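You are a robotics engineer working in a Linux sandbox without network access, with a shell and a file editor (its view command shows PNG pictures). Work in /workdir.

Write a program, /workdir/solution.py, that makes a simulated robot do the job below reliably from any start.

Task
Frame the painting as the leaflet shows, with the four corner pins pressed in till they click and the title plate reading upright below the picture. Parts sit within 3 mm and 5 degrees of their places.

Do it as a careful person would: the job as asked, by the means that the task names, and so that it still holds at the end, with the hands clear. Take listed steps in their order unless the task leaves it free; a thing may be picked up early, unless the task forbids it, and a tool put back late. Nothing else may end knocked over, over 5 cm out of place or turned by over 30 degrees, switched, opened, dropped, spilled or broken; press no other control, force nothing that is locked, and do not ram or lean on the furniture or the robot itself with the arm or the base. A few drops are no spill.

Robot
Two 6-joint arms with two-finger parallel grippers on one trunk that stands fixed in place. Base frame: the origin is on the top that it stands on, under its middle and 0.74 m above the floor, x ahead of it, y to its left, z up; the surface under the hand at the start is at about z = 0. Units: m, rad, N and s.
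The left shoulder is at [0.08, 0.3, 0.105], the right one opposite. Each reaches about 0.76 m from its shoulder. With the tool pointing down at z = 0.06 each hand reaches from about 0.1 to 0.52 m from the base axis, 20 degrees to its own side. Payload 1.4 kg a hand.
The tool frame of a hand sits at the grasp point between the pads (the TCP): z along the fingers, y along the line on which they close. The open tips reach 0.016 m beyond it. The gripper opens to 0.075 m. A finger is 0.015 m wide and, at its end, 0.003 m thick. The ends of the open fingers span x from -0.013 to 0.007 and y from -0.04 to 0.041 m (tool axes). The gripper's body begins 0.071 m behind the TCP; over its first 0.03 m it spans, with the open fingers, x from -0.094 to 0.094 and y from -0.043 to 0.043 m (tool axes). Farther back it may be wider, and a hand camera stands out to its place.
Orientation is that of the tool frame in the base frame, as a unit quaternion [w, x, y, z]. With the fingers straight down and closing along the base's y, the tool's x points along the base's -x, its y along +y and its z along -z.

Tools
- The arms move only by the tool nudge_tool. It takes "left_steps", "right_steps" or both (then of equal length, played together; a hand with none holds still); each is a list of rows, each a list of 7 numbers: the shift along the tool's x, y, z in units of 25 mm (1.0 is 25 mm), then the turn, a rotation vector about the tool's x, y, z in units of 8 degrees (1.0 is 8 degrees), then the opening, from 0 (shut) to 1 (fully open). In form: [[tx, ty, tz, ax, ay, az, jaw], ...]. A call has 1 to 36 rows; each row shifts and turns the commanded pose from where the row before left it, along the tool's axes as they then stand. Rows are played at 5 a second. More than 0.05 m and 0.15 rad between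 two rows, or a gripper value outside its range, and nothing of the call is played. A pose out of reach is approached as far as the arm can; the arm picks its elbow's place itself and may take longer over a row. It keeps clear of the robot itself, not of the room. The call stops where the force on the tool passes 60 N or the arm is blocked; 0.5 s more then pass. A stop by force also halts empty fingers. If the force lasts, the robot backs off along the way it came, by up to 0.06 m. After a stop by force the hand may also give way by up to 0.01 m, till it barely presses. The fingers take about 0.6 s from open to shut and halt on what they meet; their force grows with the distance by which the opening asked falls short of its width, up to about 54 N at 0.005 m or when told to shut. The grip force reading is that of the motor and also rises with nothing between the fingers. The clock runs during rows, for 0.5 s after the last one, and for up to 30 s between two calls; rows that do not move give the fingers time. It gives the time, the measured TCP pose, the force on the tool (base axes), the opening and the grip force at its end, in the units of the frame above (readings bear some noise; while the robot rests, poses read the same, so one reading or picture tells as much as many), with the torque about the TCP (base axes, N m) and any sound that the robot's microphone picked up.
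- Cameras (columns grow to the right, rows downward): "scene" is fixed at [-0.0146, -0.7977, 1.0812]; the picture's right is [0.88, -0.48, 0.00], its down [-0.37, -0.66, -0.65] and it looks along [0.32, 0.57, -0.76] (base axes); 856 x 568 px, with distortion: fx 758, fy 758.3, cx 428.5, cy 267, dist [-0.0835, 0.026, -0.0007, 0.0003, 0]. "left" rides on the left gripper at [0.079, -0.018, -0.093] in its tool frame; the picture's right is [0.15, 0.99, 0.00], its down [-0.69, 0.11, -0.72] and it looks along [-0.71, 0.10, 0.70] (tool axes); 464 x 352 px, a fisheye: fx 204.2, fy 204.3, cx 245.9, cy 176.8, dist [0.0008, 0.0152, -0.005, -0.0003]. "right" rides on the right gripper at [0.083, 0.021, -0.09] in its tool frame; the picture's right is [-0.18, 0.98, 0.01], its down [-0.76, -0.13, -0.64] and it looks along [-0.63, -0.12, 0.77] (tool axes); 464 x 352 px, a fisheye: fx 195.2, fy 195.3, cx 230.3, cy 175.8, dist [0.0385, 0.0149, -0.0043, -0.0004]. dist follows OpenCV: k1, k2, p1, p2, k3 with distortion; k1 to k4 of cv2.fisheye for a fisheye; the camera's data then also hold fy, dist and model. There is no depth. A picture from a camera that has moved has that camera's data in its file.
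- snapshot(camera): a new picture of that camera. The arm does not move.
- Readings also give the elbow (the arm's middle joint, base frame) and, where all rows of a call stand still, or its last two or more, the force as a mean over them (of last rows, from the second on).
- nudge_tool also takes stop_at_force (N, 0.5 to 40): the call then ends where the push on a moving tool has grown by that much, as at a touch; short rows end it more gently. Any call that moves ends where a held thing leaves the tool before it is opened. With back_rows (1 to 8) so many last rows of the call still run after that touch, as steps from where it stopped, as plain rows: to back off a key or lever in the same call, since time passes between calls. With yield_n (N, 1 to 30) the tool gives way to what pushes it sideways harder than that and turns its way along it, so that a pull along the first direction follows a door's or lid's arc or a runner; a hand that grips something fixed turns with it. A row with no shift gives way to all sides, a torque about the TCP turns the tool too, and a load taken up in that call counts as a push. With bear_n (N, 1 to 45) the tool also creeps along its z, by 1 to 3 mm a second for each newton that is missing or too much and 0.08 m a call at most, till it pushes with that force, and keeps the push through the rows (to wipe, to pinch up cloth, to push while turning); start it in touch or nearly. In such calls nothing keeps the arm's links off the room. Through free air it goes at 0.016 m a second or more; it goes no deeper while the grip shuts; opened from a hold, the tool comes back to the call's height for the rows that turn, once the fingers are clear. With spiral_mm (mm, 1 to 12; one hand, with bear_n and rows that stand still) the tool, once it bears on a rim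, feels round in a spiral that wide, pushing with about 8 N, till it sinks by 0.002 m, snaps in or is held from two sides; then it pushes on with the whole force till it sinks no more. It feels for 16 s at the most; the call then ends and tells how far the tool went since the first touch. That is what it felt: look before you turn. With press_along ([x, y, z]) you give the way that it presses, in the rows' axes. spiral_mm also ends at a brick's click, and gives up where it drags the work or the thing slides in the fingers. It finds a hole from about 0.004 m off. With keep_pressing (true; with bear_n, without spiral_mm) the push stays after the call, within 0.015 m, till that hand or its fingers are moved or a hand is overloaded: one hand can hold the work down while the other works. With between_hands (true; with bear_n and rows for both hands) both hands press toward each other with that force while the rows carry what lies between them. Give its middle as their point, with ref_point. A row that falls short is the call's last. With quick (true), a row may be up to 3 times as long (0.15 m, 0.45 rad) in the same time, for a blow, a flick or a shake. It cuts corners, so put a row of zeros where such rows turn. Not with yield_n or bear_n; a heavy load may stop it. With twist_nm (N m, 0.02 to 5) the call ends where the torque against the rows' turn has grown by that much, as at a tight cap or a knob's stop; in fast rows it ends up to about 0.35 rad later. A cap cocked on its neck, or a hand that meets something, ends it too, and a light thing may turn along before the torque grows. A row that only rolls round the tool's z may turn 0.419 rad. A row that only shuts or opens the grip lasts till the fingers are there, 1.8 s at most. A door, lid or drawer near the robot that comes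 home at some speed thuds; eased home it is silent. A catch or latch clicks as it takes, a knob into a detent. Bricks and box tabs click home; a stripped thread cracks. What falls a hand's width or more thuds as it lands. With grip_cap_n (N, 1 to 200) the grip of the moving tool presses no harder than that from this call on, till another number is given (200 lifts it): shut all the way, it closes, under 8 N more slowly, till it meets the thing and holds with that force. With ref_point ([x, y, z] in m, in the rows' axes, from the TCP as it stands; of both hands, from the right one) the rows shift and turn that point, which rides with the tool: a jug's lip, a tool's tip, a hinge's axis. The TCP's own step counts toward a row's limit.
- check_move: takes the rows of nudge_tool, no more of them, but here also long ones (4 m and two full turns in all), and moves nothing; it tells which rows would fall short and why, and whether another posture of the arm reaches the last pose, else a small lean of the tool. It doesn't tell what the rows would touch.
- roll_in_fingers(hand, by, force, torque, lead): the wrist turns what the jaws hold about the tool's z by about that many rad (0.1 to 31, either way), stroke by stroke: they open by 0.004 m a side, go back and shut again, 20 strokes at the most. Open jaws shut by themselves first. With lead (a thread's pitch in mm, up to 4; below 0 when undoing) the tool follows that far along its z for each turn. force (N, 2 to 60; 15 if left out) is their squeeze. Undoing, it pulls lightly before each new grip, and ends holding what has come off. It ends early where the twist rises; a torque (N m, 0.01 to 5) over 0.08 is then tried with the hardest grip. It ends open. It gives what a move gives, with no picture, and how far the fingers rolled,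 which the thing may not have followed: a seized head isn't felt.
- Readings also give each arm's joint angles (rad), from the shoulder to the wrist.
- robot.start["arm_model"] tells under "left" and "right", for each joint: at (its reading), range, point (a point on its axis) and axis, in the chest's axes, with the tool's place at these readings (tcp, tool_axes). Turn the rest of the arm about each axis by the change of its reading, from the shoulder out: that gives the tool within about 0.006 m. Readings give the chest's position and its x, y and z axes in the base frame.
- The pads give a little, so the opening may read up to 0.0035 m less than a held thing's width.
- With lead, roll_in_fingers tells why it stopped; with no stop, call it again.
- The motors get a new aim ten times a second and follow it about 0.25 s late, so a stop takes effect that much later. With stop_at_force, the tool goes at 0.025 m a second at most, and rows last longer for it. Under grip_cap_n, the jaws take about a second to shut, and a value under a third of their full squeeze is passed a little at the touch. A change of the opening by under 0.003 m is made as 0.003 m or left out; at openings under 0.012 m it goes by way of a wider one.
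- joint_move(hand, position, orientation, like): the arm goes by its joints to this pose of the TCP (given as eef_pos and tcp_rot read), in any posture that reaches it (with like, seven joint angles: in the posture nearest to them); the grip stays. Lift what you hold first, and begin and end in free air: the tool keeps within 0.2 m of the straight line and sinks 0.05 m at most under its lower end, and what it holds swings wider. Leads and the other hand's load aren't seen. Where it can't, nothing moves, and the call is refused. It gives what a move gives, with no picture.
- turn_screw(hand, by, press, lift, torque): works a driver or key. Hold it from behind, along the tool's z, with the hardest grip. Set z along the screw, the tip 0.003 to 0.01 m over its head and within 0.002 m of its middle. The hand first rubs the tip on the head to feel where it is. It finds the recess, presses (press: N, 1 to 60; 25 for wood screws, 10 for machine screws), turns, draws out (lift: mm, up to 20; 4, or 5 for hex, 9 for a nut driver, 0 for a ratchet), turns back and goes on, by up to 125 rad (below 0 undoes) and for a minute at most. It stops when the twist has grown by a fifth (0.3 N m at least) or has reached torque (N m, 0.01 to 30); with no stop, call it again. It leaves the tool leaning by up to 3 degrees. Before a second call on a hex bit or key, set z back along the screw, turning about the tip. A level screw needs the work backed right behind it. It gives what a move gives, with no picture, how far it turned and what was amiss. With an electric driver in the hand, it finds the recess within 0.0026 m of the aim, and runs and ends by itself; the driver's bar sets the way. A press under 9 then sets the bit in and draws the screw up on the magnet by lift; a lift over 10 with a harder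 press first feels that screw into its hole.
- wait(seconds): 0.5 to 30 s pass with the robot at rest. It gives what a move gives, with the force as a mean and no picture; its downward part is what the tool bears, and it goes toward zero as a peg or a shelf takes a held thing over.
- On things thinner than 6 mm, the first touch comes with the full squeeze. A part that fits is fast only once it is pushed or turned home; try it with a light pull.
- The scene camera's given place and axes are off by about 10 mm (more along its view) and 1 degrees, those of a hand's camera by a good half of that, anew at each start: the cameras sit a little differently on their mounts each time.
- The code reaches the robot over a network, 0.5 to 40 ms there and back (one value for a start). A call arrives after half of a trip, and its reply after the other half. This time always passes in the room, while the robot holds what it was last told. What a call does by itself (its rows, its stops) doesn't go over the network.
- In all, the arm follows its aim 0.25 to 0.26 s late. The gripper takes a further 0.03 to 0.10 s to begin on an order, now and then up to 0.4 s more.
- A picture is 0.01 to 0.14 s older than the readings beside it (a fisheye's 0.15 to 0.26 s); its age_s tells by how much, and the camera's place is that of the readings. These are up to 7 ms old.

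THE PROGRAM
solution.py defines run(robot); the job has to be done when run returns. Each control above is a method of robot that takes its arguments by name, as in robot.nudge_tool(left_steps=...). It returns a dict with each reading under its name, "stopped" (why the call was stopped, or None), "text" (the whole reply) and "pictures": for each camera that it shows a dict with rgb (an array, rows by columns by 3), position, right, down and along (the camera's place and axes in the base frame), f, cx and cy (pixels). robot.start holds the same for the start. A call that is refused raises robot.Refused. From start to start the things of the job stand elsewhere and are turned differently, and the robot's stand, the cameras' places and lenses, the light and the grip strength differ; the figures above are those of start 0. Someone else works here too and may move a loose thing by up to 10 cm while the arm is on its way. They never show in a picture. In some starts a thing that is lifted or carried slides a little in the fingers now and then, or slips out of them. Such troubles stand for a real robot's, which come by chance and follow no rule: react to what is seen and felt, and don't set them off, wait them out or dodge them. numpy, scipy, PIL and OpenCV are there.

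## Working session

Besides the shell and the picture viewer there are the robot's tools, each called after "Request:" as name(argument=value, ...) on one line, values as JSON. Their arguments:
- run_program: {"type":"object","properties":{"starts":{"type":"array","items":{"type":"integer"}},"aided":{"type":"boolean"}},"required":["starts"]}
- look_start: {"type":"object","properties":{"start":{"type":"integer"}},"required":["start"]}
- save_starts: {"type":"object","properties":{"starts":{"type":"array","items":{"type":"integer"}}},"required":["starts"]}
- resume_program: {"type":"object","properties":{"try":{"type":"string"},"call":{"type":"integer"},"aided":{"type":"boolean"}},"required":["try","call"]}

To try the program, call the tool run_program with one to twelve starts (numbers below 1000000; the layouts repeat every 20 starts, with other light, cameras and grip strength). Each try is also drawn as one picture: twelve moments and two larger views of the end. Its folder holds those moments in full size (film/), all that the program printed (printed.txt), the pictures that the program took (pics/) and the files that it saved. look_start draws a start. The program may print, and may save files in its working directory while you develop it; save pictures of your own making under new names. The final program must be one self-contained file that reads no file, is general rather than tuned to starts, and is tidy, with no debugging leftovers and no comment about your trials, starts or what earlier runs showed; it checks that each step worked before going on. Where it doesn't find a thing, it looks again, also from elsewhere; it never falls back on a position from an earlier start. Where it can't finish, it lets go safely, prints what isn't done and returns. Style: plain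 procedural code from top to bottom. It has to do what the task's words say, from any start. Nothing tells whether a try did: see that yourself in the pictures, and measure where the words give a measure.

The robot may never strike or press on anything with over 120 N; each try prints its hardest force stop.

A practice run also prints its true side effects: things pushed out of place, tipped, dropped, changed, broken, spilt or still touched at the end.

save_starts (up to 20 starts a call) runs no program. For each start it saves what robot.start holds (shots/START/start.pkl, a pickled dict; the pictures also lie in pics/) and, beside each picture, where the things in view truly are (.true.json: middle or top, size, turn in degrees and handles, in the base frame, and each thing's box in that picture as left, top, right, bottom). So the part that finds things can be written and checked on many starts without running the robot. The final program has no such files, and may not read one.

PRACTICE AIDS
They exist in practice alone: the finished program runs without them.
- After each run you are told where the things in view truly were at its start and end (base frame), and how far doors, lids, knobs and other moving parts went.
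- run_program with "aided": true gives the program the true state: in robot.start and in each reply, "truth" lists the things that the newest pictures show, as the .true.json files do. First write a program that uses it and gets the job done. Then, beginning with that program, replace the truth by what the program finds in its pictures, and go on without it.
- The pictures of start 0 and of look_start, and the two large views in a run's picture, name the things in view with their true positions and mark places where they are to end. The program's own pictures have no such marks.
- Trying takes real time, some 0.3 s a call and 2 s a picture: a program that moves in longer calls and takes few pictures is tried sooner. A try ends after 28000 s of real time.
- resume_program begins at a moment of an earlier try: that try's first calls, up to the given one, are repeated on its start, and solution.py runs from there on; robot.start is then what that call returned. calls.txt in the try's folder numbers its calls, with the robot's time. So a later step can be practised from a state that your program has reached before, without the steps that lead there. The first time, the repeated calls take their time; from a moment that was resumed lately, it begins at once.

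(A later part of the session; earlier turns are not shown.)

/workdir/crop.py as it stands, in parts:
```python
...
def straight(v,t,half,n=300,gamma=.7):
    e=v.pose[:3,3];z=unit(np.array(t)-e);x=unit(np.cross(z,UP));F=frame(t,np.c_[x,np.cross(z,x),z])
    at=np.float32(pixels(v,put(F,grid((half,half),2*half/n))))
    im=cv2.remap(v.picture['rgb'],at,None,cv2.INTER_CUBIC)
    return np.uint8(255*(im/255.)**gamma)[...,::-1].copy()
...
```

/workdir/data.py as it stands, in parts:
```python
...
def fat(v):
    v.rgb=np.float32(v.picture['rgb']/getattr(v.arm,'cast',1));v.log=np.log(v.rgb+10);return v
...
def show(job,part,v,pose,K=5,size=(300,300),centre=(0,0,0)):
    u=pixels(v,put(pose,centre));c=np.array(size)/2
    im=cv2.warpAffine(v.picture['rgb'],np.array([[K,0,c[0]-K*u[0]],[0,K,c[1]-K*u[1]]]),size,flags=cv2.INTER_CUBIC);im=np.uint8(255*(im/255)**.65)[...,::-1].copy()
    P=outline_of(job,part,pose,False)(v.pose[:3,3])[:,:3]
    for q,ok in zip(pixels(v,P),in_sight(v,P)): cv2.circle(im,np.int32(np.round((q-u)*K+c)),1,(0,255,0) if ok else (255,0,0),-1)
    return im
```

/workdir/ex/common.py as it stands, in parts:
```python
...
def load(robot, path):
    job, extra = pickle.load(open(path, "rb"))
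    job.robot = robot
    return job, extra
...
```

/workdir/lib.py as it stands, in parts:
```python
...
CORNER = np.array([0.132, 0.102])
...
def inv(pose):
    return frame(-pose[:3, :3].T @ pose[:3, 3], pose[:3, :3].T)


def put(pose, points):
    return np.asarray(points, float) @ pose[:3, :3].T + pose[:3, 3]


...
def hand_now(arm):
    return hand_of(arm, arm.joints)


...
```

```bash
cd /workdir; cat src/55_calibrate.py src/58_parts.py src/60_survey.py
```

```text
# ---------------------------------------------------------------- getting to know the arms

def study_postures(job, arm, picture, count):
    """Postures, as unlike each other as may be, from which the hand's camera sees most of the canvas."""
    rng = np.random.default_rng(0)
    border = put(job.painting, canvas_outline(job.scale, WARMER)(UP)[:, :3])
    blank = SimpleNamespace(picture=picture, clear=cv2.erode(hand_mask(arm, picture, FULL_OPENING), np.ones((21, 21)), borderValue=0))
    options = []
    for _ in range(2500):
        place = job.painting[:3, 3] + rng.uniform([-0.15, -0.35, 0.08], [0.1, 0.35, 0.17])
        bearing = math.atan2(*(place - arm.base)[1::-1])
        lean, side, roll = rng.uniform([-0.15, -0.5, -1.6], [0.6, 0.5, 1.6])
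        hand = flat(*place, bearing) @ turn(y=-lean) @ turn(x=side) @ turn(z=roll) @ DOWN
        joints = joints_for(arm, hand)
        if slack(arm, joints) > 0.08:
            blank.pose = hand @ arm.mount
            options.append((in_sight(blank, border).mean() - 1.5 * norm(blank.pose[:3, 3] - job.painting[:3, 3]), joints))
    options.sort(key=lambda option: -option[0])
    options = np.array([joints for _, joints in options[:70] if elbow_room(job, arm, joints, FULL_OPENING) > 0.04])
    chosen = [options[0]]
    while len(chosen) < count:
        chosen.append(options[cdist(options * [2, 2, 1, 2, 2, 1], np.multiply(chosen, [2, 2, 1, 2, 2, 1])).min(1).argmax()])
    return sorted(chosen, key=lambda joints: joints[5])


def stand_of(arm, errors):
    """How an arm stands, given its joint offsets and a small shift and tilt. It reads about true at its rest pose."""
    rest = joints_of(arm, frame((0.4, 0.3 * arm.side, 0.13)) @ DOWN)
    shift = (tool_of(arm, rest) - tool_of(arm, rest + errors[:6]))[:3, 3] + errors[6:9]
    return frame(arm.base + shift, rot([*errors[9:11], 0])) @ frame(-arm.base)


def fit_arms(job, views):
    """Fit the arms' errors, the camera mounts and the painting's place and scale to what the views saw of the painting."""
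    seen = [inv(job.painting) @ view.pose for view in views]
    leeway = np.r_[np.array([0.5, 0.5, 0.7, 3, 2, 3]) * DEG, [0.002] * 3, [0.3 * DEG] * 2, [0.005] * 3, [0.6 * DEG] * 3]

    def unpack(x):
        return flat(*(job.painting[:3, 3] + x[:3]), heading(job.painting) + x[3]), job.scale + x[4], dict(left=x[5:22], right=x[22:])

    def camera(painting, scale, local):
        return painting @ frame(local[:3, 3] * scale / job.scale, local[:3, :3])

    def residuals(x):
        painting, scale, own = unpack(x)
        stands = {arm.name: stand_of(arm, own[arm.name]) for arm in job.arms}
        misses = []
        for view, local in zip(views, seen):
            arm, errors = view.arm, own[view.arm.name]
            reckoned = nudged(stands[arm.name] @ tool_of(arm, view.joints + errors[:6]) @ arm.stated_mount, errors[11:])
            off = inv(reckoned) @ camera(painting, scale, local)
            misses.append(np.r_[off[:3, 3] / 0.001, rotvec(off) / (0.25 * DEG)])
        return np.concatenate(misses), np.r_[(painting[2, 3] - 0.012) / 0.01, (scale - 0.97) / 0.03, x[5:] / np.tile(leeway, 2)]

    x, _ = solve(residuals, 39, 6)
    job.misfit = residuals(x)[0].reshape(-1, 6)
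    painting, scale, own = unpack(x)
    for view, local in zip(views, seen):
        view.pose = camera(painting, scale, local)
    job.painting, job.board, job.scale = painting, painting, scale
    for arm in job.arms:
        arm.offset, arm.stand = own[arm.name][:6], stand_of(arm, own[arm.name])
        arm.mount = inv(arm.tip) @ nudged(arm.stated_mount, own[arm.name][11:])


def balance_colours(job, views):
    """From now on, the hands' pictures show the board as grey."""
    board = grid(BOARD * job.scale, 0.005).reshape(-1, 3)
    board = put(job.painting, board[~within(board, MOUNT + 0.01)] + UP * BOARD_TOP)
    for arm in job.arms:
        log = np.vstack([sample(view.log, pixels(view, board))[in_sight(view, board)] for view in views if view.arm is arm])
        arm.cast = np.exp(np.median(log - log.mean(1, keepdims=True), axis=0))


def calibrate(job):
    """Look at the painting from many postures to learn where the hands and their cameras truly are."""
    views = []
    for arm in job.arms:
        park(job, other(job, arm))
        for joints in study_postures(job, arm, arm.lens, 10):
            travel(job, arm, joints, FULL_OPENING)
            view = look(job, arm.name)
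            guess, _ = spot_painting(view, job.painting, job.scale, 0.06, np.arange(-10, 11, 2) * DEG)
            pose = painting_by_edges(job, view, guess)
            if pose is not None:
                view.pose = job.painting @ inv(pose) @ view.pose
                views.append(view)
                fit_arms(job, views)
        own = [view for view in views if view.arm is arm]
        if len(own) < 4:
            raise Trouble(f"the {arm.name} camera could not make out the painting")
    for _ in range(2):
        learn_canvas(job, views)
        for view in views:
            anchor(job, view)
    learn_canvas(job, views)
    fit_arms(job, views)
    balance_colours(job, views)
    return views


def make_job(robot):
    job = SimpleNamespace(robot=robot, arms=[make_arm(robot.start, name) for name in ("left", "right")], parts=[],
                          painting=flat(0.38, 0, 0.01, -np.pi / 2), scale=0.97, dice=np.random.default_rng(0))
    job.board = job.painting
    take_readings(job, robot.start)
    for arm in job.arms:
        arm.lens = robot.start["pictures"][arm.name]
        arm.stated_mount = inv(arm.aim) @ stated_pose(arm.lens)
        arm.mount = inv(arm.tip) @ arm.stated_mount
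    return job




# ---------------------------------------------------------------- the parts
# A rail's frame lies in the middle of its underside, a pin's under its head, the plate's under its block; z is up
# once the part is in place, and x runs along rails and plate.

def make_part(name, kind):
    part = SimpleNamespace(name=name, kind=kind, pose=None, grip=None, seat=None, done=False)
    if kind == "pin":
        boxes = [((-0.0085, -0.0085, 0), (0.0085, 0.0085, HEAD[-1][1])), ((-0.003, -0.003, SHAFT[-1][1]), (0.003, 0.003, 0))]
        part.solids = [turned(HEAD), turned(SHAFT)]
    elif kind == "plate":
        boxes = [(PLATE * [-1, -1, 0], PLATE), ((-PEG_PLACE - 0.002, -0.002, PEG[-1][1]), (PEG_PLACE + 0.002, 0.002, -0.005))]
        part.solids = [np.array(list(product(*zip(*boxes[0]))))] + [turned(PEG) + (x, 0, 0) for x in (-PEG_PLACE, PEG_PLACE)]
    else:
        part.span = CORNER[int(kind == "short")]
        end, lap = part.span + OVERHANG, RAIL_HEIGHT / 2 * (kind == "short")
        stretches = [(-end, -part.span - NOTCH_HALF), (NOTCH_HALF - part.span, part.span - NOTCH_HALF), (part.span + NOTCH_HALF, end)]
        boxes = [((a, -RAIL_HALF, 0), (b, RAIL_HALF, RAIL_HEIGHT)) for a, b in stretches]
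        boxes.append(((-end, -RAIL_HALF, lap), (end, RAIL_HALF, lap + RAIL_HEIGHT / 2)))
    part.boxes, part.is_rail = np.array(boxes), kind not in ("pin", "plate")
    part.points = rail_edges(kind)[:, :3] if part.is_rail else np.vstack(part.solids)
    part.middle = (part.points.min(0) + part.points.max(0)) / 2 if kind != "pin" else UP * 0.004
    return part


def turned(profile):
    """Points of a round body given by radii and heights."""
    return np.vstack([rim(UP * height, radius, count=24)[:, :3] for radius, height in profile])


@lru_cache
def rail_edges(kind):
    """A rail's edges as an outline, with the normals of the two faces that meet at each point."""
    span, side = CORNER[int(kind == "short")], np.array([0, RAIL_HALF, 0])
    half = [(span + OVERHANG, 0), (span + OVERHANG, 1), (span + NOTCH_HALF, 1), (span + NOTCH_HALF, 0.5),
            (span - NOTCH_HALF, 0.5), (span - NOTCH_HALF, 1)]
    corners = half + [(-x, z) for x, z in half[::-1]]
    if kind == "short":
        corners = [(x, 1 - z) for x, z in corners[::-1]]
    corners = np.array([(x, 0, z * RAIL_HEIGHT) for x, z in corners])
    normals = unit(np.cross(corners - np.roll(corners, -1, 0), side))
    pieces = []
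    for a, b, normal, last in zip(corners, np.roll(corners, -1, 0), normals, np.roll(normals, 1, 0)):
        pieces += [(edge(a + k * side, b + k * side, UP, ANY_STEP, 0.008), normal, unit(k * side)) for k in (-1, 1)]
        pieces.append((edge(a - side, a + side, UP, ANY_STEP, 0.004), last, normal))
    for k in (-1, 1):
        inlay = edge((0.022 - span, k * INLAY, RAIL_HEIGHT), (span - 0.022, k * INLAY, RAIL_HEIGHT), unit(side), GOLD_LINE, 0.007)
        pieces += [(inlay, UP, UP), (rim((k * span, 0, RAIL_HEIGHT / (1 + (kind != "short"))), HOLE_RADIUS), UP, UP)]
        if kind == "drilled":
            pieces.append((rim((k * PEG_PLACE, 0, RAIL_HEIGHT), PEG_HOLE, count=12), UP, UP))
    return np.vstack([np.c_[rows, np.tile(np.r_[a, b], (len(rows), 1))] for rows, a, b in pieces])


def hidden(eye, points, boxes):
    """Which points have one of the boxes between them and the eye."""
    way = eye - points + 1e-9
    a, b = (boxes[:, None, 0] + 3e-4 - points) / way, (boxes[:, None, 1] - 3e-4 - points) / way
    return (np.maximum(a, b).min(-1).clip(max=1) > np.minimum(a, b).max(-1).clip(min=0)).any(0)


def rail_outline(part, eye, by_colour):
    rows = rail_edges(part.kind).copy()
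    first, second = (((eye - rows[:, :3]) * rows[:, k:k + 3]).sum(1) > 0 for k in (10, 13))
    rows[first & ~second, 6:9] = -rows[first & ~second, 13:16]
    rows[second & ~first, 6:9] = -rows[second & ~first, 10:13]
    crease = first & second & (rows[:, 9] == ANY_STEP)
    rows[crease, 6:9] = rows[crease, 10:13] - rows[crease, 13:16]
    if by_colour:
        rows[first != second, 9] = WARMER
    return rows[(first | second) & ~hidden(eye, rows[:, :3], part.boxes), :10]


def silhouette(solids, eye, kind):
    """The outer edge of a group of convex bodies."""
    ahead = unit(-eye)
    right = unit(np.cross(ahead, [0.31, 0.53, 0.79]))
    axes = np.c_[right, np.cross(ahead, right)]

    def flatten(points):
        return np.float32((points - eye) @ axes / ((points - eye) @ ahead)[:, None] * norm(eye) * 1000)

    hulls = [solid[cv2.convexHull(flatten(solid), returnPoints=False).ravel()] for solid in solids]
    rows = []
    for hull in hulls:
        steps = np.roll(hull, -1, 0) - hull
        starts = np.r_[0, np.cumsum(norm(steps @ axes))]
        marks = np.arange(0.0007, starts[-1], 0.0015)
        which = np.searchsorted(starts, marks) - 1
        points = hull[which] + steps[which] * ((marks - starts[which]) / np.diff(starts)[which])[:, None]
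        outer = [all(cv2.pointPolygonTest(flatten(o), point.tolist(), True) < -0.7 for o in hulls if o is not hull)
                 for point in flatten(points)]
        rows.append(np.c_[points, unit(steps[which]), unit(np.cross(steps[which], ahead)), np.full(len(points), kind)][outer])
    return np.vstack(rows)


def outline_of(job, part, local, by_colour, pose=None):
    """A part's outline for any eye, in a frame where the part has the local pose, less what rails hide of it at a pose."""
    rails = [rail for rail in job.parts if rail.is_rail and rail is not part and rail.pose is not None and pose is not None]

    def outline_for(eye):
        eye = put(inv(local), eye) / job.scale
        if part.is_rail:
            rows = rail_outline(part, eye, by_colour)
        else:
            rows = silhouette(part.solids, eye, LESS_GOLD if by_colour else ANY_STEP)
        for rail in rails:
            there = put(inv(rail.pose) @ pose, np.vstack([eye, rows[:, :3]]) * job.scale) / job.scale
            rows = rows[~hidden(there[0], there[1:], rail.boxes)]
        return np.c_[put(local, rows[:, :3] * job.scale), rows[:, 3:6] @ local[:3, :3].T, rows[:, 6:9] @ local[:3, :3].T, rows[:, 9]]
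    return outline_for


def length_axis(part, pose):
    return pose[:3, 2 if part.kind == "pin" else 0]


def level_frame(part, pose):
    """A level frame at the part, with x along its length."""
    along = length_axis(part, pose)
    return flat(*put(pose, part.middle), math.atan2(along[1], along[0]))


def locate(job, part, views, guess, pivot, leeway, rounds=5):
    """Find a part near a guess. leeway gives the doubt along and about the pivot's axes, in mm and degrees.

    Returns the pose and a score from 0 (nothing like it) to 1.
    """
    leeway = np.multiply(leeway, [0.001] * 3 + [DEG] * 3)
    local = inv(pivot) @ guess
    rough, exact = (outline_of(job, part, local, by_colour, guess) for by_colour in (True, False))
    start, _ = search(job.dice, views, pivot, rough, leeway, rounds)
    start, _ = fit(views, start, rough, leeway, (2,), pivot)
    start, _ = fit(views, start, exact, leeway, (1.5, 1.5), pivot)
    return start @ local, search(job.dice, views, start, rough, leeway * 1e-3, 1)[1]


# ---------------------------------------------------------------- finding the parts

MAP_CELL = 0.003


def look_round(job):
    """Views from above that cover all that the arms can reach."""
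    views = []
    for arm in job.arms[::-1]:
        park(job, other(job, arm))
        for x, y in ((0.17, -0.14), (0.2, 0.08), (0.38, 0.1), (0.38, -0.12), (0.28, 0.0)):
            patch = put(job.board, grid((0.14, 0.14), 0.028).reshape(-1, 3) + (-arm.side * x, y, 0.0))
            covered = sum((view_quality(view, patch) for view in views), job.dice.uniform(size=len(patch)))
            view = go_and_look(job, arm, np.vstack([patch.mean(0), patch[np.argsort(covered)[:50]]]), 0.25, height=0.09)
            views += [view] if view else []
    return views


def view_quality(view, points):
    """How closely and how squarely a view shows the ground at these points."""
    clear = sample(blur(cv2.erode(view.clear, np.ones((9, 9)), borderValue=0), 2), pixels(view, points))
    return clear * (view.pose[2, 3] - points[..., 2]) / norm(points - view.pose[:3, 3]) ** 2


def behind(view, obstacle, points):
    into, half = obstacle
    return hidden(put(into, view.pose[:3, 3]), put(into, points).reshape(-1, 3), np.array([[-half, half]])).reshape(points.shape[:-1])


def colour_map(job, views, places):
    """The colours that the views show at places given in the painting's frame."""
    points = put(job.board, places)
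    total, weights = 0.0, 0.01
    for view in views:
        weight = (view_quality(view, points) * ~behind(view, leaflet(job), points))[..., None] ** 3
        total, weights = total + weight * sample(blur(view.log, 0.7), pixels(view, points)), weights + weight
    return np.float32(total / weights)


def rail_likeness(job, colours, places):
    """Rails are warmer in colour than the table and the canvas, and darker than the board and the mount."""
    on_board, local = within(places, BOARD * job.scale + 0.002), put(inv(job.painting) @ job.board, places)
    on_painting, on_canvas = within(local, MOUNT * job.scale + 0.003), within(local, CANVAS * job.scale - 0.003)
    warm, light = warmth(colours), colours[..., 1]
    dark = (cv2.morphologyEx(light, cv2.MORPH_CLOSE, np.ones((31, 31))) - light) / 0.6 + warm / 0.3
    dark[on_painting] -= np.percentile(dark[on_painting & ~on_canvas], 40)
    return np.where(on_board & ~on_canvas, dark, (warm - np.median(warm[~on_board & (light > 2)])) / 0.2) * (light > 2)


def sightings(job, colours, places, part, count):
    """The level frames at which a colour map most looks like the part."""
    likeness = np.tanh(np.maximum(rail_likeness(job, colours, places) if part.is_rail else brass(colours) / 0.3, 0))
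    half = part.points.max(0)[:2] * job.scale
    angles = np.arange(0, 180, dict(pin=180, plate=10).get(part.kind, 3)) * DEG
    responses = []
    for angle in angles:
        over = np.abs(put(turn(z=-angle), grid([half[0] + 0.02] * 2, MAP_CELL))[..., :2]) - half
        inner, ring, ends = over.max(-1) < 0, (over.max(-1) > 0.003) & (over.max(-1) < 0.013), 1 + 3 * (over[..., 0] > -0.015)
        responses.append(cv2.filter2D(likeness, -1, inner * ends / (inner * ends).sum() - ring * ends / (ring * ends).sum()))
    best, angle = np.max(responses, axis=0), angles[np.argmax(responses, axis=0)]
    found = []
    while len(found) < count and best.max() > 0.1:
        peak = np.unravel_index(best.argmax(), best.shape)
        found.append(flat(*places[peak], angle[peak]))
        best[within(put(inv(found[-1]), places), half * 1.2 + 0.004)] = 0
    return [job.board @ level for level in found]


def lying(job, part, level, roll):
    """The part's pose when it lies along a level frame, rolled by an angle, on whatever is there."""
    pose = level @ turn(x=roll) @ turn(y=np.pi / 2 * (part.kind == "pin")) @ frame(-part.middle * job.scale)
    pose, points = raised(pose, 0.04), np.c_[part.points * job.scale, np.zeros(len(part.points))]
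    things = floors(job) + fixtures(job)[:2]
    for _ in range(8):
        pose = raised(pose, -gap(moved(pose, points), things))
    return pose


def best_views(job, views, part, pose):
    """The two views that show a part best."""
    points = put(pose, part.points * job.scale)
    worth = [(view_quality(view, points) * ~behind(view, fixtures(job)[-1], points)).mean() * in_sight(view, points).mean() for view in views]
    return [views[i] for i in np.argsort(worth)[:-3:-1] if worth[i] > 0.5 * max(worth)]


def identify(job, views, part, level):
    """Try the ways in which the part could lie at a level frame. Returns the best pose and its score."""
    if part.kind == "pin":
        guesses = [(lying(job, part, level @ turn(z=angle * DEG), 0.0), 1.0) for angle in range(0, 360, 45)]
        leeway = (4, 4, 1.5, 0.1, 6, 20)
    elif part.kind == "plate":
        guesses = [(lying(job, part, level, roll * DEG), 1.0) for roll in (0, 45, -45, 90, -90, 180)]
        leeway = (4, 4, 1.5, 8, 3, 6)
    else:
        guesses = [(lying(job, part, level, roll * DEG), 1.0 if roll == 0 else 0.8) for roll in (0, 90, -90, 180)]
        leeway = (6, 4, 2, 1, 1, 2)
    best = None, 0.0
    for guess, trust in guesses:
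        fits = [locate(job, part, [view], guess, level_frame(part, guess), leeway, 6) for view in best_views(job, views, part, guess)]
        score = trust * np.mean([score for _, score in fits] or [0])
        if score > best[1]:
            best = fits[0][0], score
    return best


def same_place(job, part, pose, known):
    """Whether a part at this pose would mostly be where a known part is."""
    mine, theirs = moved(pose, part_balls(job, part)), moved(known.pose, part_balls(job, known))
    return (cdist(mine[:, :2], theirs[:, :2]) < theirs[:, 3] + 0.004 * (part.is_rail or not known.is_rail)).any(1) @ mine[:, 3] > 0.4 * mine[:, 3].sum()


def find_parts(job, views):
    """Give the parts whose place is not known the best fitting places in the views."""
    places = grid((0.66, 0.39), MAP_CELL)
    colours = colour_map(job, views, places)
    for kinds, count, enough in ((("long", "short"), 6, 0.55), (("plate",), 3, 0.55), (("pin",), 10, 0.66)):
        options = []
        for kind in kinds:
            for part in [part for part in job.parts if part.kind == kind and part.pose is None][:1]:
                options += [identify(job, views, part, level) + (kind,) for level in sightings(job, colours, places, part, count)]
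        for pose, score, kind in sorted(options, key=lambda option: -option[1]):
            for part in [part for part in job.parts if part.kind == kind and part.pose is None][:1]:
                if score > enough and not any(same_place(job, part, pose, known) for known in job.parts if known.pose is not None):
                    part.pose, part.score = pose, score
```

```bash
cd /workdir; cat src/70_grasps.py src/72_handling.py; cat ex/common.py ex/cal.py ex/pin1.py; cat ed.py crop.py data.py vw.py
```

```text
# ---------------------------------------------------------------- choosing how to hold a part

HOVER = 0.035


def holds_for(job, part):
    """All ways to hold a part: the arm, the hand's pose in the part's frame, the width between the pads and a cost."""
    if part.is_rail:
        pinches = [(frame((x, 0, 0)) @ turn(x=roll), width, 8 * abs(x) + roll) for x in np.arange(-0.075, 0.08, 0.025)
                   for roll, width in ((0, 2 * RAIL_HALF), (np.pi / 2, RAIL_HEIGHT))]
    elif part.kind == "pin":
        pinches = [(frame(), 2 * HEAD[0][0], 0.0),
                   (frame(part.boxes.mean((0, 1)) * 2 - part.middle) @ turn(x=np.pi / 2), HEAD[-1][1] - SHAFT[-1][1], 3.0)]
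    else:
        body = frame(UP * PLATE[2] / 2 - part.middle)
        pinches = [(body, 2 * PLATE[1], 0.0), (body @ turn(z=np.pi / 2), 2 * PLATE[0], 1.0), (body @ turn(x=np.pi / 2), PLATE[2], 1.0)]
    holds = []
    for arm, (pinch, width, cost), lean, flip, depth in product(job.arms, pinches, range(0, 360, 9), (0, np.pi), (0.004, 0.002, 0.0)):
        hand = frame(part.middle) @ pinch
        hand = frame(hand[:3, 3] * job.scale, hand[:3, :3]) @ turn(y=lean * DEG) @ turn(z=flip) @ DOWN @ frame(UP * depth)
        room = gap(moved(hand, hand_shape(arm, 0)[-15:]), [block(frame(), part.points.min(0), part.points.max(0))])
        if room > 0.02:
            holds.append(SimpleNamespace(arm=arm, hand=hand, width=width * job.scale, cost=cost + 100 * (0.004 - depth) + 0.02 / room))
    return holds


def finger_room(arm, hand, opening, things):
    """The hand's room from obstacles, allowing for more doubt farther from the fingertips."""
    shape = hand_shape(arm, min(opening, FULL_OPENING))
    return gap(moved(hand, np.c_[shape[:, :3], shape[:, 3] - 0.04 * shape[:, 2]]), things)


def strain(job, hold, pose, things, worst=np.inf):
    """How awkward it is to use a hold on a part at this pose; infinite where it cannot be done or exceeds the worst."""
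    arm, hand = hold.arm, pose @ hold.hand
    cost = hold.cost + 3 * (1 + hand[2, 2])
    if hand[2, 2] > -0.5 or abs(hand[2, 1]) > 0.6 or cost > worst:
        return np.inf
    joints = joints_for(arm, hand)
    ease = min(slack(arm, joints), slack(arm, joints_for(arm, raised(hand, HOVER))))
    cost += 0.1 / max(ease, 0.01) + 5 * max(0, 0.9 - joints[2])
    if ease < 0.07 or cost > worst:
        return np.inf
    room = min(finger_room(arm, hand, hold.width + 0.008, things), finger_room(arm, hand, hold.width, things))
    if room < 0.001 or elbow_room(job, arm, joints, hold.width + 0.008, alone=True) < 0.004:
        return np.inf
    return cost + 0.002 / room + 3 * abs(hand[2, 1])


def alike(part, pose):
    """The poses in which a part looks the same as in this one."""
    return [pose @ turn(z=angle) for angle in np.arange(0, 2 * np.pi, 2 * np.pi / dict(pin=24, plate=1).get(part.kind, 2))]


def rolled(part, pose):
    """The same for a lying part, which only for a pin leaves a choice."""
    if part.kind != "pin":
        return [pose]
    return [pose @ turn(z=math.atan2(pose[2, 1], pose[2, 0]) + angle * DEG) for angle in (0, -15, 15, -30, 30)]


def easiest(job, holds, poses, things, worst=np.inf):
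    """For each hold that can be used at one of the poses: its least strain, the hold and that pose."""
    options = []
    for hold in holds:
        best = worst, None
        for pose in poses:
            cost = strain(job, hold, pose, things, best[0])
            if cost < best[0]:
                best = cost, pose
        options += [(best[0], hold, best[1])] * (best[1] is not None)
    return sorted(options, key=lambda option: option[0])


def things_near(job, part, pose):
    return [thing for thing in clutter(job, part) + floors(job) if distance_to(thing, pose[:3, 3]) < 0.25]


def best_move(job, part, takes, goals):
    """The cheapest of the ways to take a part that also lets it be set down at one of the goals, or None."""
    move, things = None, things_near(job, part, goals[0])
    for cost, hold, start in takes:
        for more, _, goal in easiest(job, [hold], goals, things, move.cost - cost if move else np.inf):
            move = SimpleNamespace(cost=cost + more, hold=hold, start=start, goal=goal)
    return move


def ways_to_take(job, part, pose, holds):
    return easiest(job, holds, rolled(part, pose), things_near(job, part, pose))


def resting_places(job, part):
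    """Poses, drawn at random, in which the part could lie on the board or the table well clear of everything."""
    balls, things = part_balls(job, part), clutter(job, part) + furniture(job) + [block(job.painting, *np.outer((-1, 1), np.r_[MOUNT + 0.01, 0.05]))]
    for x, y, yaw in job.dice.uniform([-0.4, -0.3, -np.pi], [0.5, 0.14, np.pi], (4000, 3)):
        level = flat(x, y, 0, yaw)
        ends = put(level, grid((np.abs(balls[:, :3]).max(), 0), 0.005)[0])
        if within(ends, BOARD * job.scale - 0.02).mean() > 0.8 or not within(ends, BOARD * job.scale + 0.025).any():
            pose = lying(job, part, job.board @ level, job.dice.choice([-np.pi / 2, np.pi / 2]) * (part.kind == "plate"))
            if gap(moved(pose, balls), things) > 0.025 and put(job.board, ends)[:, 0].min() > 0.14:
                yield pose


def detour(job, part, takes, at_goal):
    """A move that lays the part down where it can be taken better, or None. at_goal lists the holds that suit its seat."""
    best = None
    for pose, _ in zip(resting_places(job, part), range(120)):
        onward, things = 25 + 5 * abs(pose[2, 2] - 1), things_near(job, part, pose)
        for cost, hold, _ in at_goal:
            onward = min([onward] + [cost + more for more, _, _ in easiest(job, [hold], rolled(part, pose), things, onward - cost)])
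        move = best_move(job, part, takes, rolled(part, pose)) if best is None or onward < best.cost else None
        if move and (best is None or 0.6 * move.cost + onward < best.cost):
            best, best.cost = move, 0.6 * move.cost + onward
    return best


# ---------------------------------------------------------------- taking and carrying

def widest_opening(job, part, hold, hand, most=0.026):
    """How far the fingers can open round a part without touching anything else."""
    things = clutter(job, part)
    for extra in np.arange(most, 0.008, -0.003):
        if min(finger_room(hold.arm, raised(hand, up), hold.width + extra, things) for up in (0, 0.01, 0.02)) > 0.003:
            return hold.width + extra
    return hold.width + 0.008


def take(job, part, move):
    """Pick a part up, after a last look at it from just above."""
    hold, arm = move.hold, move.hold.arm
    park(job, other(job, arm))
    hand = move.start @ hold.hand
    travel(job, arm, joints_for(arm, raised(hand, HOVER)), FULL_OPENING)
    view = look(job, arm.name)
    pose, score = locate(job, part, [view], move.start, level_frame(part, move.start), (5, 5, 1.5, 0.5, 1.5, 4) if part.is_rail else (6, 6, 1.5, 0.1, 5, 12), 8)
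    say("take", part.name, "score", round(score, 2), "shift", (pose - move.start)[:3, 3] * 1000)
    part.pose, hand = pose, pose @ hold.hand
    set_jaw(job, arm, widest_opening(job, part, hold, hand))
    lower(job, arm, hand)
    set_jaw(job, arm, 0.0)
    say("  opening", arm.opening, hold.width, (hand_now(arm) - hand)[:3, 3] * 1000)
    off = inv(hand_now(arm)) @ hand
    arm.held, part.grip = part, frame(off[:3, 3] * [1, 0, 1], rot(rotvec(off) * [0, 1, 0])) @ inv(hold.hand)
    glide(job, arm, raised(hand_now(arm), HOVER))
    say("  opening", arm.opening, arm.force)
    return view


def lower(job, arm, hand, tolerance=0.0012):
    """Come down from above to a pose in free air, correcting on the way."""
    for height in (0.02, 0.008):
        glide(job, arm, raised(hand, height), 0.006)
    steer(job, arm, np.zeros(3), hand[:3, 3], tolerance, 5)


def let_go(job, arm):
    """Open the fingers a little, and lift them off the part."""
    part = arm.held
    part.pose, part.grip, arm.held = hand_now(arm) @ part.grip, None, None
    set_jaw(job, arm, arm.opening + 0.01)
    rise(job, arm)


def rise(job, arm, back=(0, 0, 0)):
    """Draw back from a touch, then go straight up."""
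    start = frame(back) @ hand_now(arm)
    play(job, arm, [joints_for(arm, start)] * 2 + line(arm, start, raised(start, HOVER), 0.006))


def poke_pose(job, spot, way):
    """The arm and the pose in which its shut fingertips best push on a spot along a level direction."""
    options, things = [], clutter(job) + floors(job)
    for arm, yaw, lean, side in product(job.arms, range(0, 360, 15), range(-40, 41, 10), range(-30, 31, 15)):
        hand = flat(*spot, math.atan2(way[1], way[0]) + yaw * DEG) @ turn(y=lean * DEG) @ turn(x=side * DEG) @ DOWN
        balls = moved(hand, hand_balls(0))
        ahead, height = (balls[:, :3] - spot) @ way + balls[:, 3], balls[:, 2] - spot[2]
        tip, flank = ahead[height < 0.006].max(), ahead[height < 0.016].max()
        hold = SimpleNamespace(arm=arm, hand=frame(-way * (flank + 0.009)) @ hand, width=0.0, cost=400 * (flank - tip))
        cost = strain(job, hold, frame(), things, options[-1][0] if options else np.inf)
        if cost < (options[-1][0] if options else np.inf):
            options.append((cost, arm, hold.hand, frame(-way * tip) @ hand))
    if not options:
        raise Trouble("no hand can get behind a rail to push it")
    return options[-1][1:]


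def poke(job, spot, way, distance):
    """Push lightly on a spot with the shut fingertips. The spot and the direction are given in the painting's frame."""
    arm, start, touch = poke_pose(job, put(job.painting, spot), job.painting[:3, :3] @ way)
    start, end = inv(job.painting) @ start, frame(np.multiply(way, distance)) @ inv(job.painting) @ touch
    park(job, other(job, arm))
    travel(job, arm, joints_for(arm, raised(job.painting @ start, HOVER)), 0.0)
    follow_painting(job, look(job, arm.name))
    lower(job, arm, job.painting @ start)
    way, target = job.painting[:3, :3] @ way, put(job.painting, end[:3, 3])
    for stroke in range(7):
        short = (target - hand_now(arm)[:3, 3]) @ way
        if short > 0.0005:
            shift(job, arm, way * (min(0.7 * short + 0.0003, 0.003) if stroke else short), 0.0015)
    say("  poke", arm.name, start[:3, 2].round(2), start[:3, 0].round(2), ((inv(job.painting) @ hand_now(arm) - end)[:3, 3] * 1000).round(1))
    rise(job, arm, way * -0.006)
    return arm


import pickle, time, traceback
np.set_printoptions(precision=4, suppress=True, linewidth=200)
OUT = open("out.txt", "w")
def say(*a):
    print(*a, file=OUT, flush=True)
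def save(job, name, extra=None):
    r = job.robot; job.robot = None
    pickle.dump((job, extra), open(name, "wb"))
    job.robot = r
def load(robot, path):
    job, extra = pickle.load(open(path, "rb"))
    job.robot = robot
    return job, extra
def slim(view):
    v = SimpleNamespace(**vars(view)); v.rgb = None; v.log = None
    return v
def run(robot):
    try:
        main(robot)
    except Exception:
        say(traceback.format_exc())
def eye_posture(job, arm, eye, target, floor=0.04, room=0.01, tries=600, spread=0.5):
    rng = np.random.default_rng(0); best = None
    for _ in range(tries):
        z = unit(np.array(target, float) - eye); x = unit(np.cross(z, rng.normal(size=3)))
        off = rng.uniform([-spread, -spread], [0.1, spread])
        cam = frame(eye, np.c_[x, np.cross(z, x), z]) @ turn(*off)
        h = cam @ inv(arm.mount); j = joints_for(arm, h)
        if slack(arm, j) < 0.06: continue
        if gap(moved(h, hand_shape(arm, arm.jaw)), floors(job)) < floor or elbow_room(job, arm, j, arm.jaw) < room: continue
        c = norm(off + [0.2, 0]) + 0.1 * np.abs(j - arm.joints).max()
        if best is None or c < best[0]: best = c, j
    return None if best is None else best[1]
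def peek(job, arm, eye, target, **k):
    j = eye_posture(job, arm, np.array(eye, float), target, **k)
    if j is None: say("no posture", eye); return None
    try: travel(job, arm, j)
    except Trouble as t: say(t); return None
    return look(job, arm.name)
def tell(job, name):
    for t in job.robot.snapshot(camera="scene")["truth"]:
        if name in t["name"]: say("   truth", t["name"], t["centre"], put(inv(job.painting), t["centre"]) * 1000, t["yaw"], t["tilt"])
def fat(v):
    v.rgb = np.float32(v.picture['rgb'] / getattr(v.arm, 'cast', 1)); v.log = np.log(v.rgb + 10); return v
def mm(off):
    return f"{np.round(off[:3, 3] * 1000, 2)} {np.round(rotvec(off) / DEG, 2)}"
def survey(job, arm, tag):
    s = job.scale
    pts = np.vstack([job.painting[:3, 3], put(job.painting, grid(MOUNT * s + 0.02, 0.04).reshape(-1, 3))])
    park(job, other(job, arm)); vs = []
    for k in (-1, 1):
        v = go_and_look(job, arm, pts, 0.21, liking=lambda eye, t: unit(eye - t) @ unit(job.painting[:3, :3] @ (0.4 * k, 0, 1)), height=0.06)
        (anchor if vs else follow_painting)(job, v); vs.append(v)
    for p in job.parts:
        if p.seat is None or not p.is_rail: continue
        g = job.painting @ p.seat
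        R = [locate(job, p, vs, raised(g, h), g, (3, 3, 2, 1, 1.5, 1), 10) for h in ((0, .009, .018) if p.kind == "short" else (0,))]
        p.pose, sc = max(R, key=lambda r: r[1])
        say(tag, p.kind, round(sc, 2), [((put(inv(job.painting) @ p.pose, (k * p.span * s, 0, 0)) - put(p.seat, (k * p.span * s, 0, 0))) * 1000).round(1) for k in (-1, 1)])
    return vs
def fixjob(job):
    for arm in job.arms:
        a = make_arm(pickle.load(open("/workdir/shots/2/start.pkl", "rb")), arm.name); arm.zero, arm.sense = a.zero, a.sense

def main(robot):
    t0 = time.time()
    job = make_job(robot)
    find_painting(job)
    views = calibrate(job)
    t = [t for t in robot.start["truth"] if "paint" in t["name"]][0]
    say("err", (job.painting[:3, 3] - [*t["centre"][:2], t["foot_top_z"][1] - .0036]) * 1000, round(heading(job.painting) / DEG - t["yaw"], 1), [round(job.scale / t["size"][0] * .876, 3) for t in robot.start["truth"] if "board" in t["name"]], "n", len(views), "rms", np.sqrt((job.misfit ** 2).mean()).round(2), min(v.agree for v in views), round(time.time() - t0))
    sv = look_round(job)
    truth = robot.snapshot(camera="scene")["truth"]
    save(job, "job.pkl", ([slim(v) for v in views], [slim(v) for v in sv], robot.start["truth"], truth))

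def main(robot):
    job, _ = load(robot, "/workdir/runs/025_start2/job.pkl"); s = job.scale; fixjob(job)
    part = [p for p in job.parts[2:4] if p.seat[0, 3] < 0][0]
    poke(job, put(inv(job.painting) @ part.pose, (0, -.012 * s, .004)), (-1, 0, 0), 0.0035)
    vs = survey(job, job.arms[0], "x")
    seat = flat(CORNER[0] * s, -CORNER[1] * s, RAIL_HEIGHT * s, 0); goals = alike(job.parts[5], raised(job.painting @ seat, 0.01))
    holds = holds_for(job, job.parts[5]); t = time.time()
    at_goal = easiest(job, holds, goals, things_near(job, None, goals[0])); say(len(at_goal), [round(a[0], 1) for a in at_goal[:5]], time.time() - t)
    best = None
    for part in job.parts[5:]:
        takes = ways_to_take(job, part, part.pose, holds); move = best_move(job, part, takes, goals); d = detour(job, part, takes, at_goal)
        say(len(takes), move and move.cost, d and (d.cost, d.goal[:3, 3]), time.time() - t)
        if d and (best is None or d.cost < best[0].cost): best = d, part
    move, part = best; arm = move.hold.arm
    log = [take(job, part, move)]
    travel(job, arm, joints_for(arm, raised(move.goal @ inv(part.grip), HOVER)))
    log += [look(job, arm.name)]
    lower(job, arm, raised(move.goal, 0.001) @ inv(part.grip)); let_go(job, arm)
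    tell(job, "pin"); say(part.pose[:3, 3])
    move = best_move(job, part, ways_to_take(job, part, part.pose, holds), goals); arm = move.hold.arm; say(move.cost)
    log += [take(job, part, move)]
    hand = raised(move.goal, 0.022) @ inv(part.grip)
    travel(job, arm, joints_for(arm, raised(hand, HOVER)))
    lower(job, arm, hand)
    own = look(job, arm.name); say(follow_painting(job, own), own.agree)
    hole = put(job.painting, seat[:3, 3])
    pts = np.vstack([hole + UP * np.linspace(0, .04, 20)[:, None], put(job.painting, job.spots[::25] * s)])
    ob = go_and_look(job, other(job, arm), pts, 0.13, liking=lambda eye, t: -abs(unit(eye - t)[2] - 0.55), height=0.04); say(anchor(job, ob), ob.agree)
    save(job, "job.pkl", (move, [slim(v) for v in log + [own, ob]]))
import re
def sub(f,a,b):
    f='src/'+f; s=open(f).read(); assert s.count(a)==1,(f,a,s.count(a)); open(f,'w').write(s.replace(a,b))
def fun(f,name,new):
    """replace top-level function `name` (with decorators) by text (may be empty)"""
    f='src/'+f; s=open(f).read()
    m=re.search(r'^(@\w+\n)?def '+name+r'\(.*?(?=^\S|\Z)',s,re.S|re.M); assert m,(f,name)
    end=m.end(); tail='\n\n' if end<len(s) else ''
    open(f,'w').write(s[:m.start()]+(new.strip('\n')+'\n'+tail if new else '')+s[end:])
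import pickle,sys
from lib import *
from vw import grid as G
def straight(v,t,half,n=300,gamma=.7):
    e=v.pose[:3,3];z=unit(np.array(t)-e);x=unit(np.cross(z,UP));F=frame(t,np.c_[x,np.cross(z,x),z])
    at=np.float32(pixels(v,put(F,grid((half,half),2*half/n))))
    im=cv2.remap(v.picture['rgb'],at,None,cv2.INTER_CUBIC)
    return np.uint8(255*(im/255.)**gamma)[...,::-1].copy()
if __name__=='__main__':
    job,views=pickle.load(open(sys.argv[1]+'/job.pkl','rb'))
    idx=eval(sys.argv[2]);G([straight(views[i],views[i].target,float(sys.argv[3]),int(sys.argv[4])) for i in idx],int(sys.argv[5]),'v/a.png',1)
import glob
from crop import *
np.set_printoptions(precision=3,suppress=True,linewidth=200)
def fat(v):
    v.rgb=np.float32(v.picture['rgb']/getattr(v.arm,'cast',1));v.log=np.log(v.rgb+10);return v
def get(n):
    f=sorted(glob.glob(f'/workdir/runs/01[5-8]_start{n}/job.pkl'))[-1]
    job,(cv,sv,t0,t1)=pickle.load(open(f,'rb'))
    balance_colours(job,[fat(v) for v in cv])
    return job,[fat(v) for v in sv],t0,t1
def show(job,part,v,pose,K=5,size=(300,300),centre=(0,0,0)):
    u=pixels(v,put(pose,centre));c=np.array(size)/2
    im=cv2.warpAffine(v.picture['rgb'],np.array([[K,0,c[0]-K*u[0]],[0,K,c[1]-K*u[1]]]),size,flags=cv2.INTER_CUBIC);im=np.uint8(255*(im/255)**.65)[...,::-1].copy()
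    P=outline_of(job,part,pose,False)(v.pose[:3,3])[:,:3]
    for q,ok in zip(pixels(v,P),in_sight(v,P)): cv2.circle(im,np.int32(np.round((q-u)*K+c)),1,(0,255,0) if ok else (255,0,0),-1)
    return im
import cv2,numpy as np,sys
def grid(ims,cols,out,scale=1):
    h=max(i.shape[0] for i in ims);w=max(i.shape[1] for i in ims)
    ims=[cv2.copyMakeBorder(i if i.ndim==3 else cv2.cvtColor(i,cv2.COLOR_GRAY2BGR),0,h-i.shape[0],0,w-i.shape[1],cv2.BORDER_CONSTANT) for i in ims]
    while len(ims)%cols: ims.append(np.zeros_like(ims[0]))
    g=np.vstack([np.hstack(ims[i:i+cols]) for i in range(0,len(ims),cols)])
    if scale!=1: g=cv2.resize(g,None,fx=scale,fy=scale,interpolation=cv2.INTER_CUBIC if scale>1 else cv2.INTER_AREA)
    cv2.imwrite(out,g)
if __name__=='__main__':
    grid([cv2.imread(f) for f in sys.argv[3:]],int(sys.argv[1]),'/workdir/v/a.png',float(sys.argv[2]))
```

```bash
cd /workdir; cat > t28.py <<'E'
from data import *
job,(move,vs)=pickle.load(open('runs/030_start2/job.pkl','rb')); vs=[fat(v) for v in vs]
G([v.picture['rgb'][...,::-1] for v in vs]+[cv2.resize(cv2.imread('start0/pics/000_scene.png'),(464,308))],3,'v/a.png',1.3)
E
python3 t28.py; cat runs/030_start2/out.txt; tail -3 runs/030_start2/calls.txt
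```

```text
  poke left [-0.15  0.09 -0.98] [-0.85  0.49  0.17] [-0.9  3.7  0.7]
x long 0.77 [array([3.8, 0.2, 1.9]), array([ 3.8,  0.1, -0.9])]
x long 0.79 [array([ 3.3, -0.8,  0. ]), array([ 3.3, -1.5, -0.6])]
x short 0.69 [array([ 3.7, -0.8, -1. ]), array([ 4.3, -0.8, -0.7])]
x short 0.78 [array([ 0.6, -0. ,  3.8]), array([ 2.1, -0. ,  4.5])]
138 [np.float64(0.7), np.float64(0.7), np.float64(0.8), np.float64(0.8), np.float64(0.8)] 1.5210840702056885
109 None (np.float64(4.687863161719559), array([ 0.3256, -0.4821,  0.0091])) 9.352417707443237
96 3.924282364288483 (np.float64(4.873120259347613), array([ 0.3415, -0.4511,  0.0091])) 17.063156127929688
36 3.2828032275818586 (np.float64(4.87521794984621), array([ 0.4265, -0.4894,  0.0091])) 23.697514057159424
0 None None 28.73641037940979
take pin score 0.9 shift [ 0.7229 -0.9126 -0.9093]
  opening 0.0143 0.015737561628244353 [-0.9715 -0.0907  0.6801]
  opening 0.0143 [ 0.4  0.2 -1.9]
   truth corner pin [0.332, -0.479, 0.008] [476.3426   4.0678  -5.5816] -53.0 90
   truth corner pin [0.398, -0.397, 0.011] [384.9619  56.3129  -2.5816] -113.0 90
   truth corner pin [0.444, -0.328, 0.011] [309.572   90.858   -2.5816] -133.0 90
   truth corner pin [0.223, -0.353, 0.011] [ 369.1052 -123.4357   -2.5816] 131.0 90
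[ 0.326  -0.4824  0.0112]
3.2723300298045217
take pin score 0.91 shift [ 0.568  -0.898  -0.7809]
  opening 0.0143 0.015737561628244353 [0.6299 0.1043 1.8495]
  opening 0.0143 [ 0.4 -0.1 -2.6]
False 0
True 82
388 660.2 s snapshot
389 667.0 s nudge_tool
390 667.0 s snapshot
```

View /workdir/v/a.png

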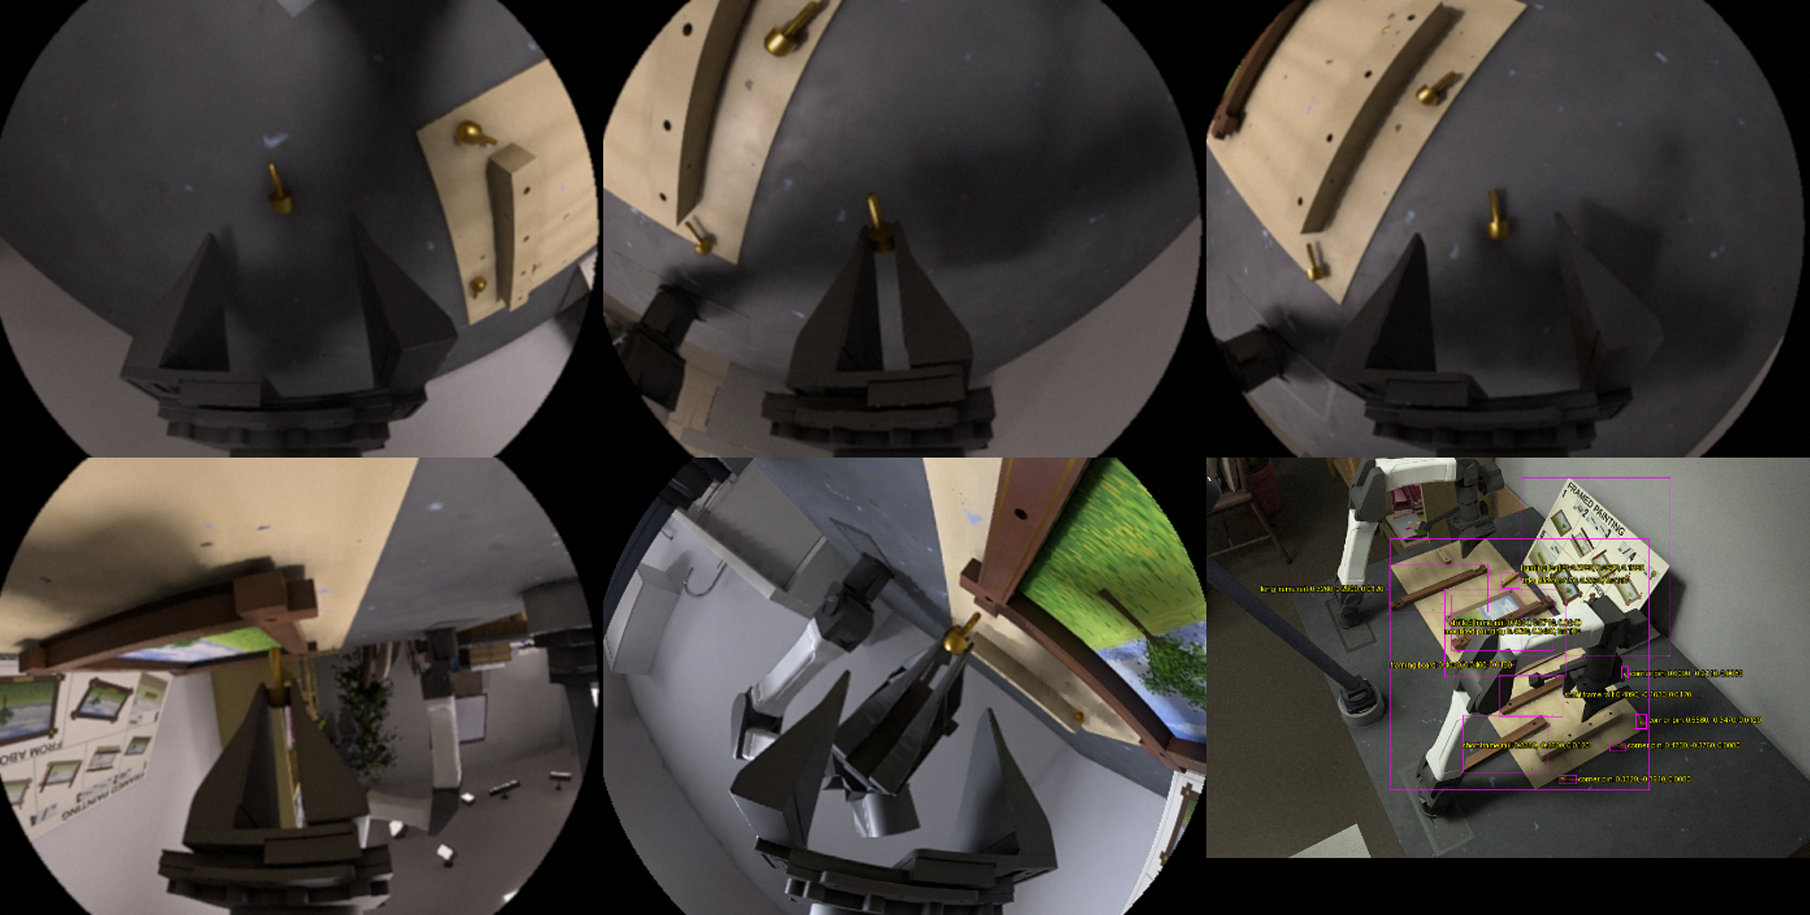

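View /workdir/start0/pics/000_scene.png

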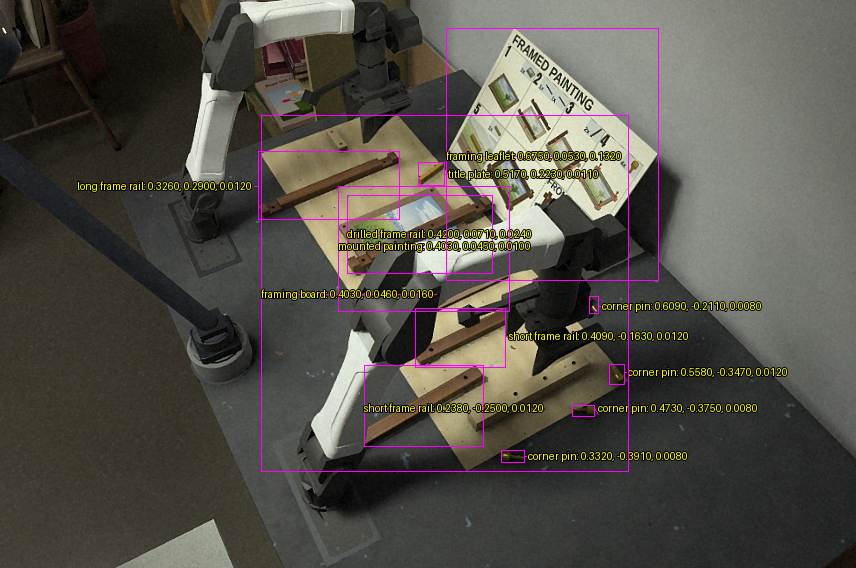

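```bash
cd /workdir; cat > t28.py <<'E'
from data import *
job,(move,vs)=pickle.load(open('runs/030_start2/job.pkl','rb')); vs=[fat(v) for v in vs]
arm=move.hold.arm; part=arm.held; s=job.scale
pose=hand_now(arm)@part.grip
print(arm.name, part.grip, inv(job.painting)@pose, CORNER*s)
own,ob=vs[-2:]
tip=put(pose,(0,0,-.023*s))
ims=[straight(v,tip,.035,500) for v in (own,ob)]
ims+=[show(job,part,v,pose,8,(500,500),(0,0,-.015)) for v in (own,ob)]
G(ims,2,'v/a.png',1)
for v in (own,ob): print(put(inv(job.painting),v.pose[:3,3])-put(inv(job.painting),tip))
E
python3 t28.py
```

```text
right [[ 0.591 -0.    -0.807  0.001]
 [-0.    -1.     0.    -0.   ]
 [-0.807 -0.    -0.591 -0.001]
 [ 0.     0.     0.     1.   ]] [[ 1.    -0.002  0.005  0.122]
 [ 0.003  1.    -0.013 -0.094]
 [-0.005  0.013  1.     0.049]
 [ 0.     0.     0.     1.   ]] [0.122 0.094]
[ 0.139 -0.021  0.017]
[-0.179  0.015  0.054]
```

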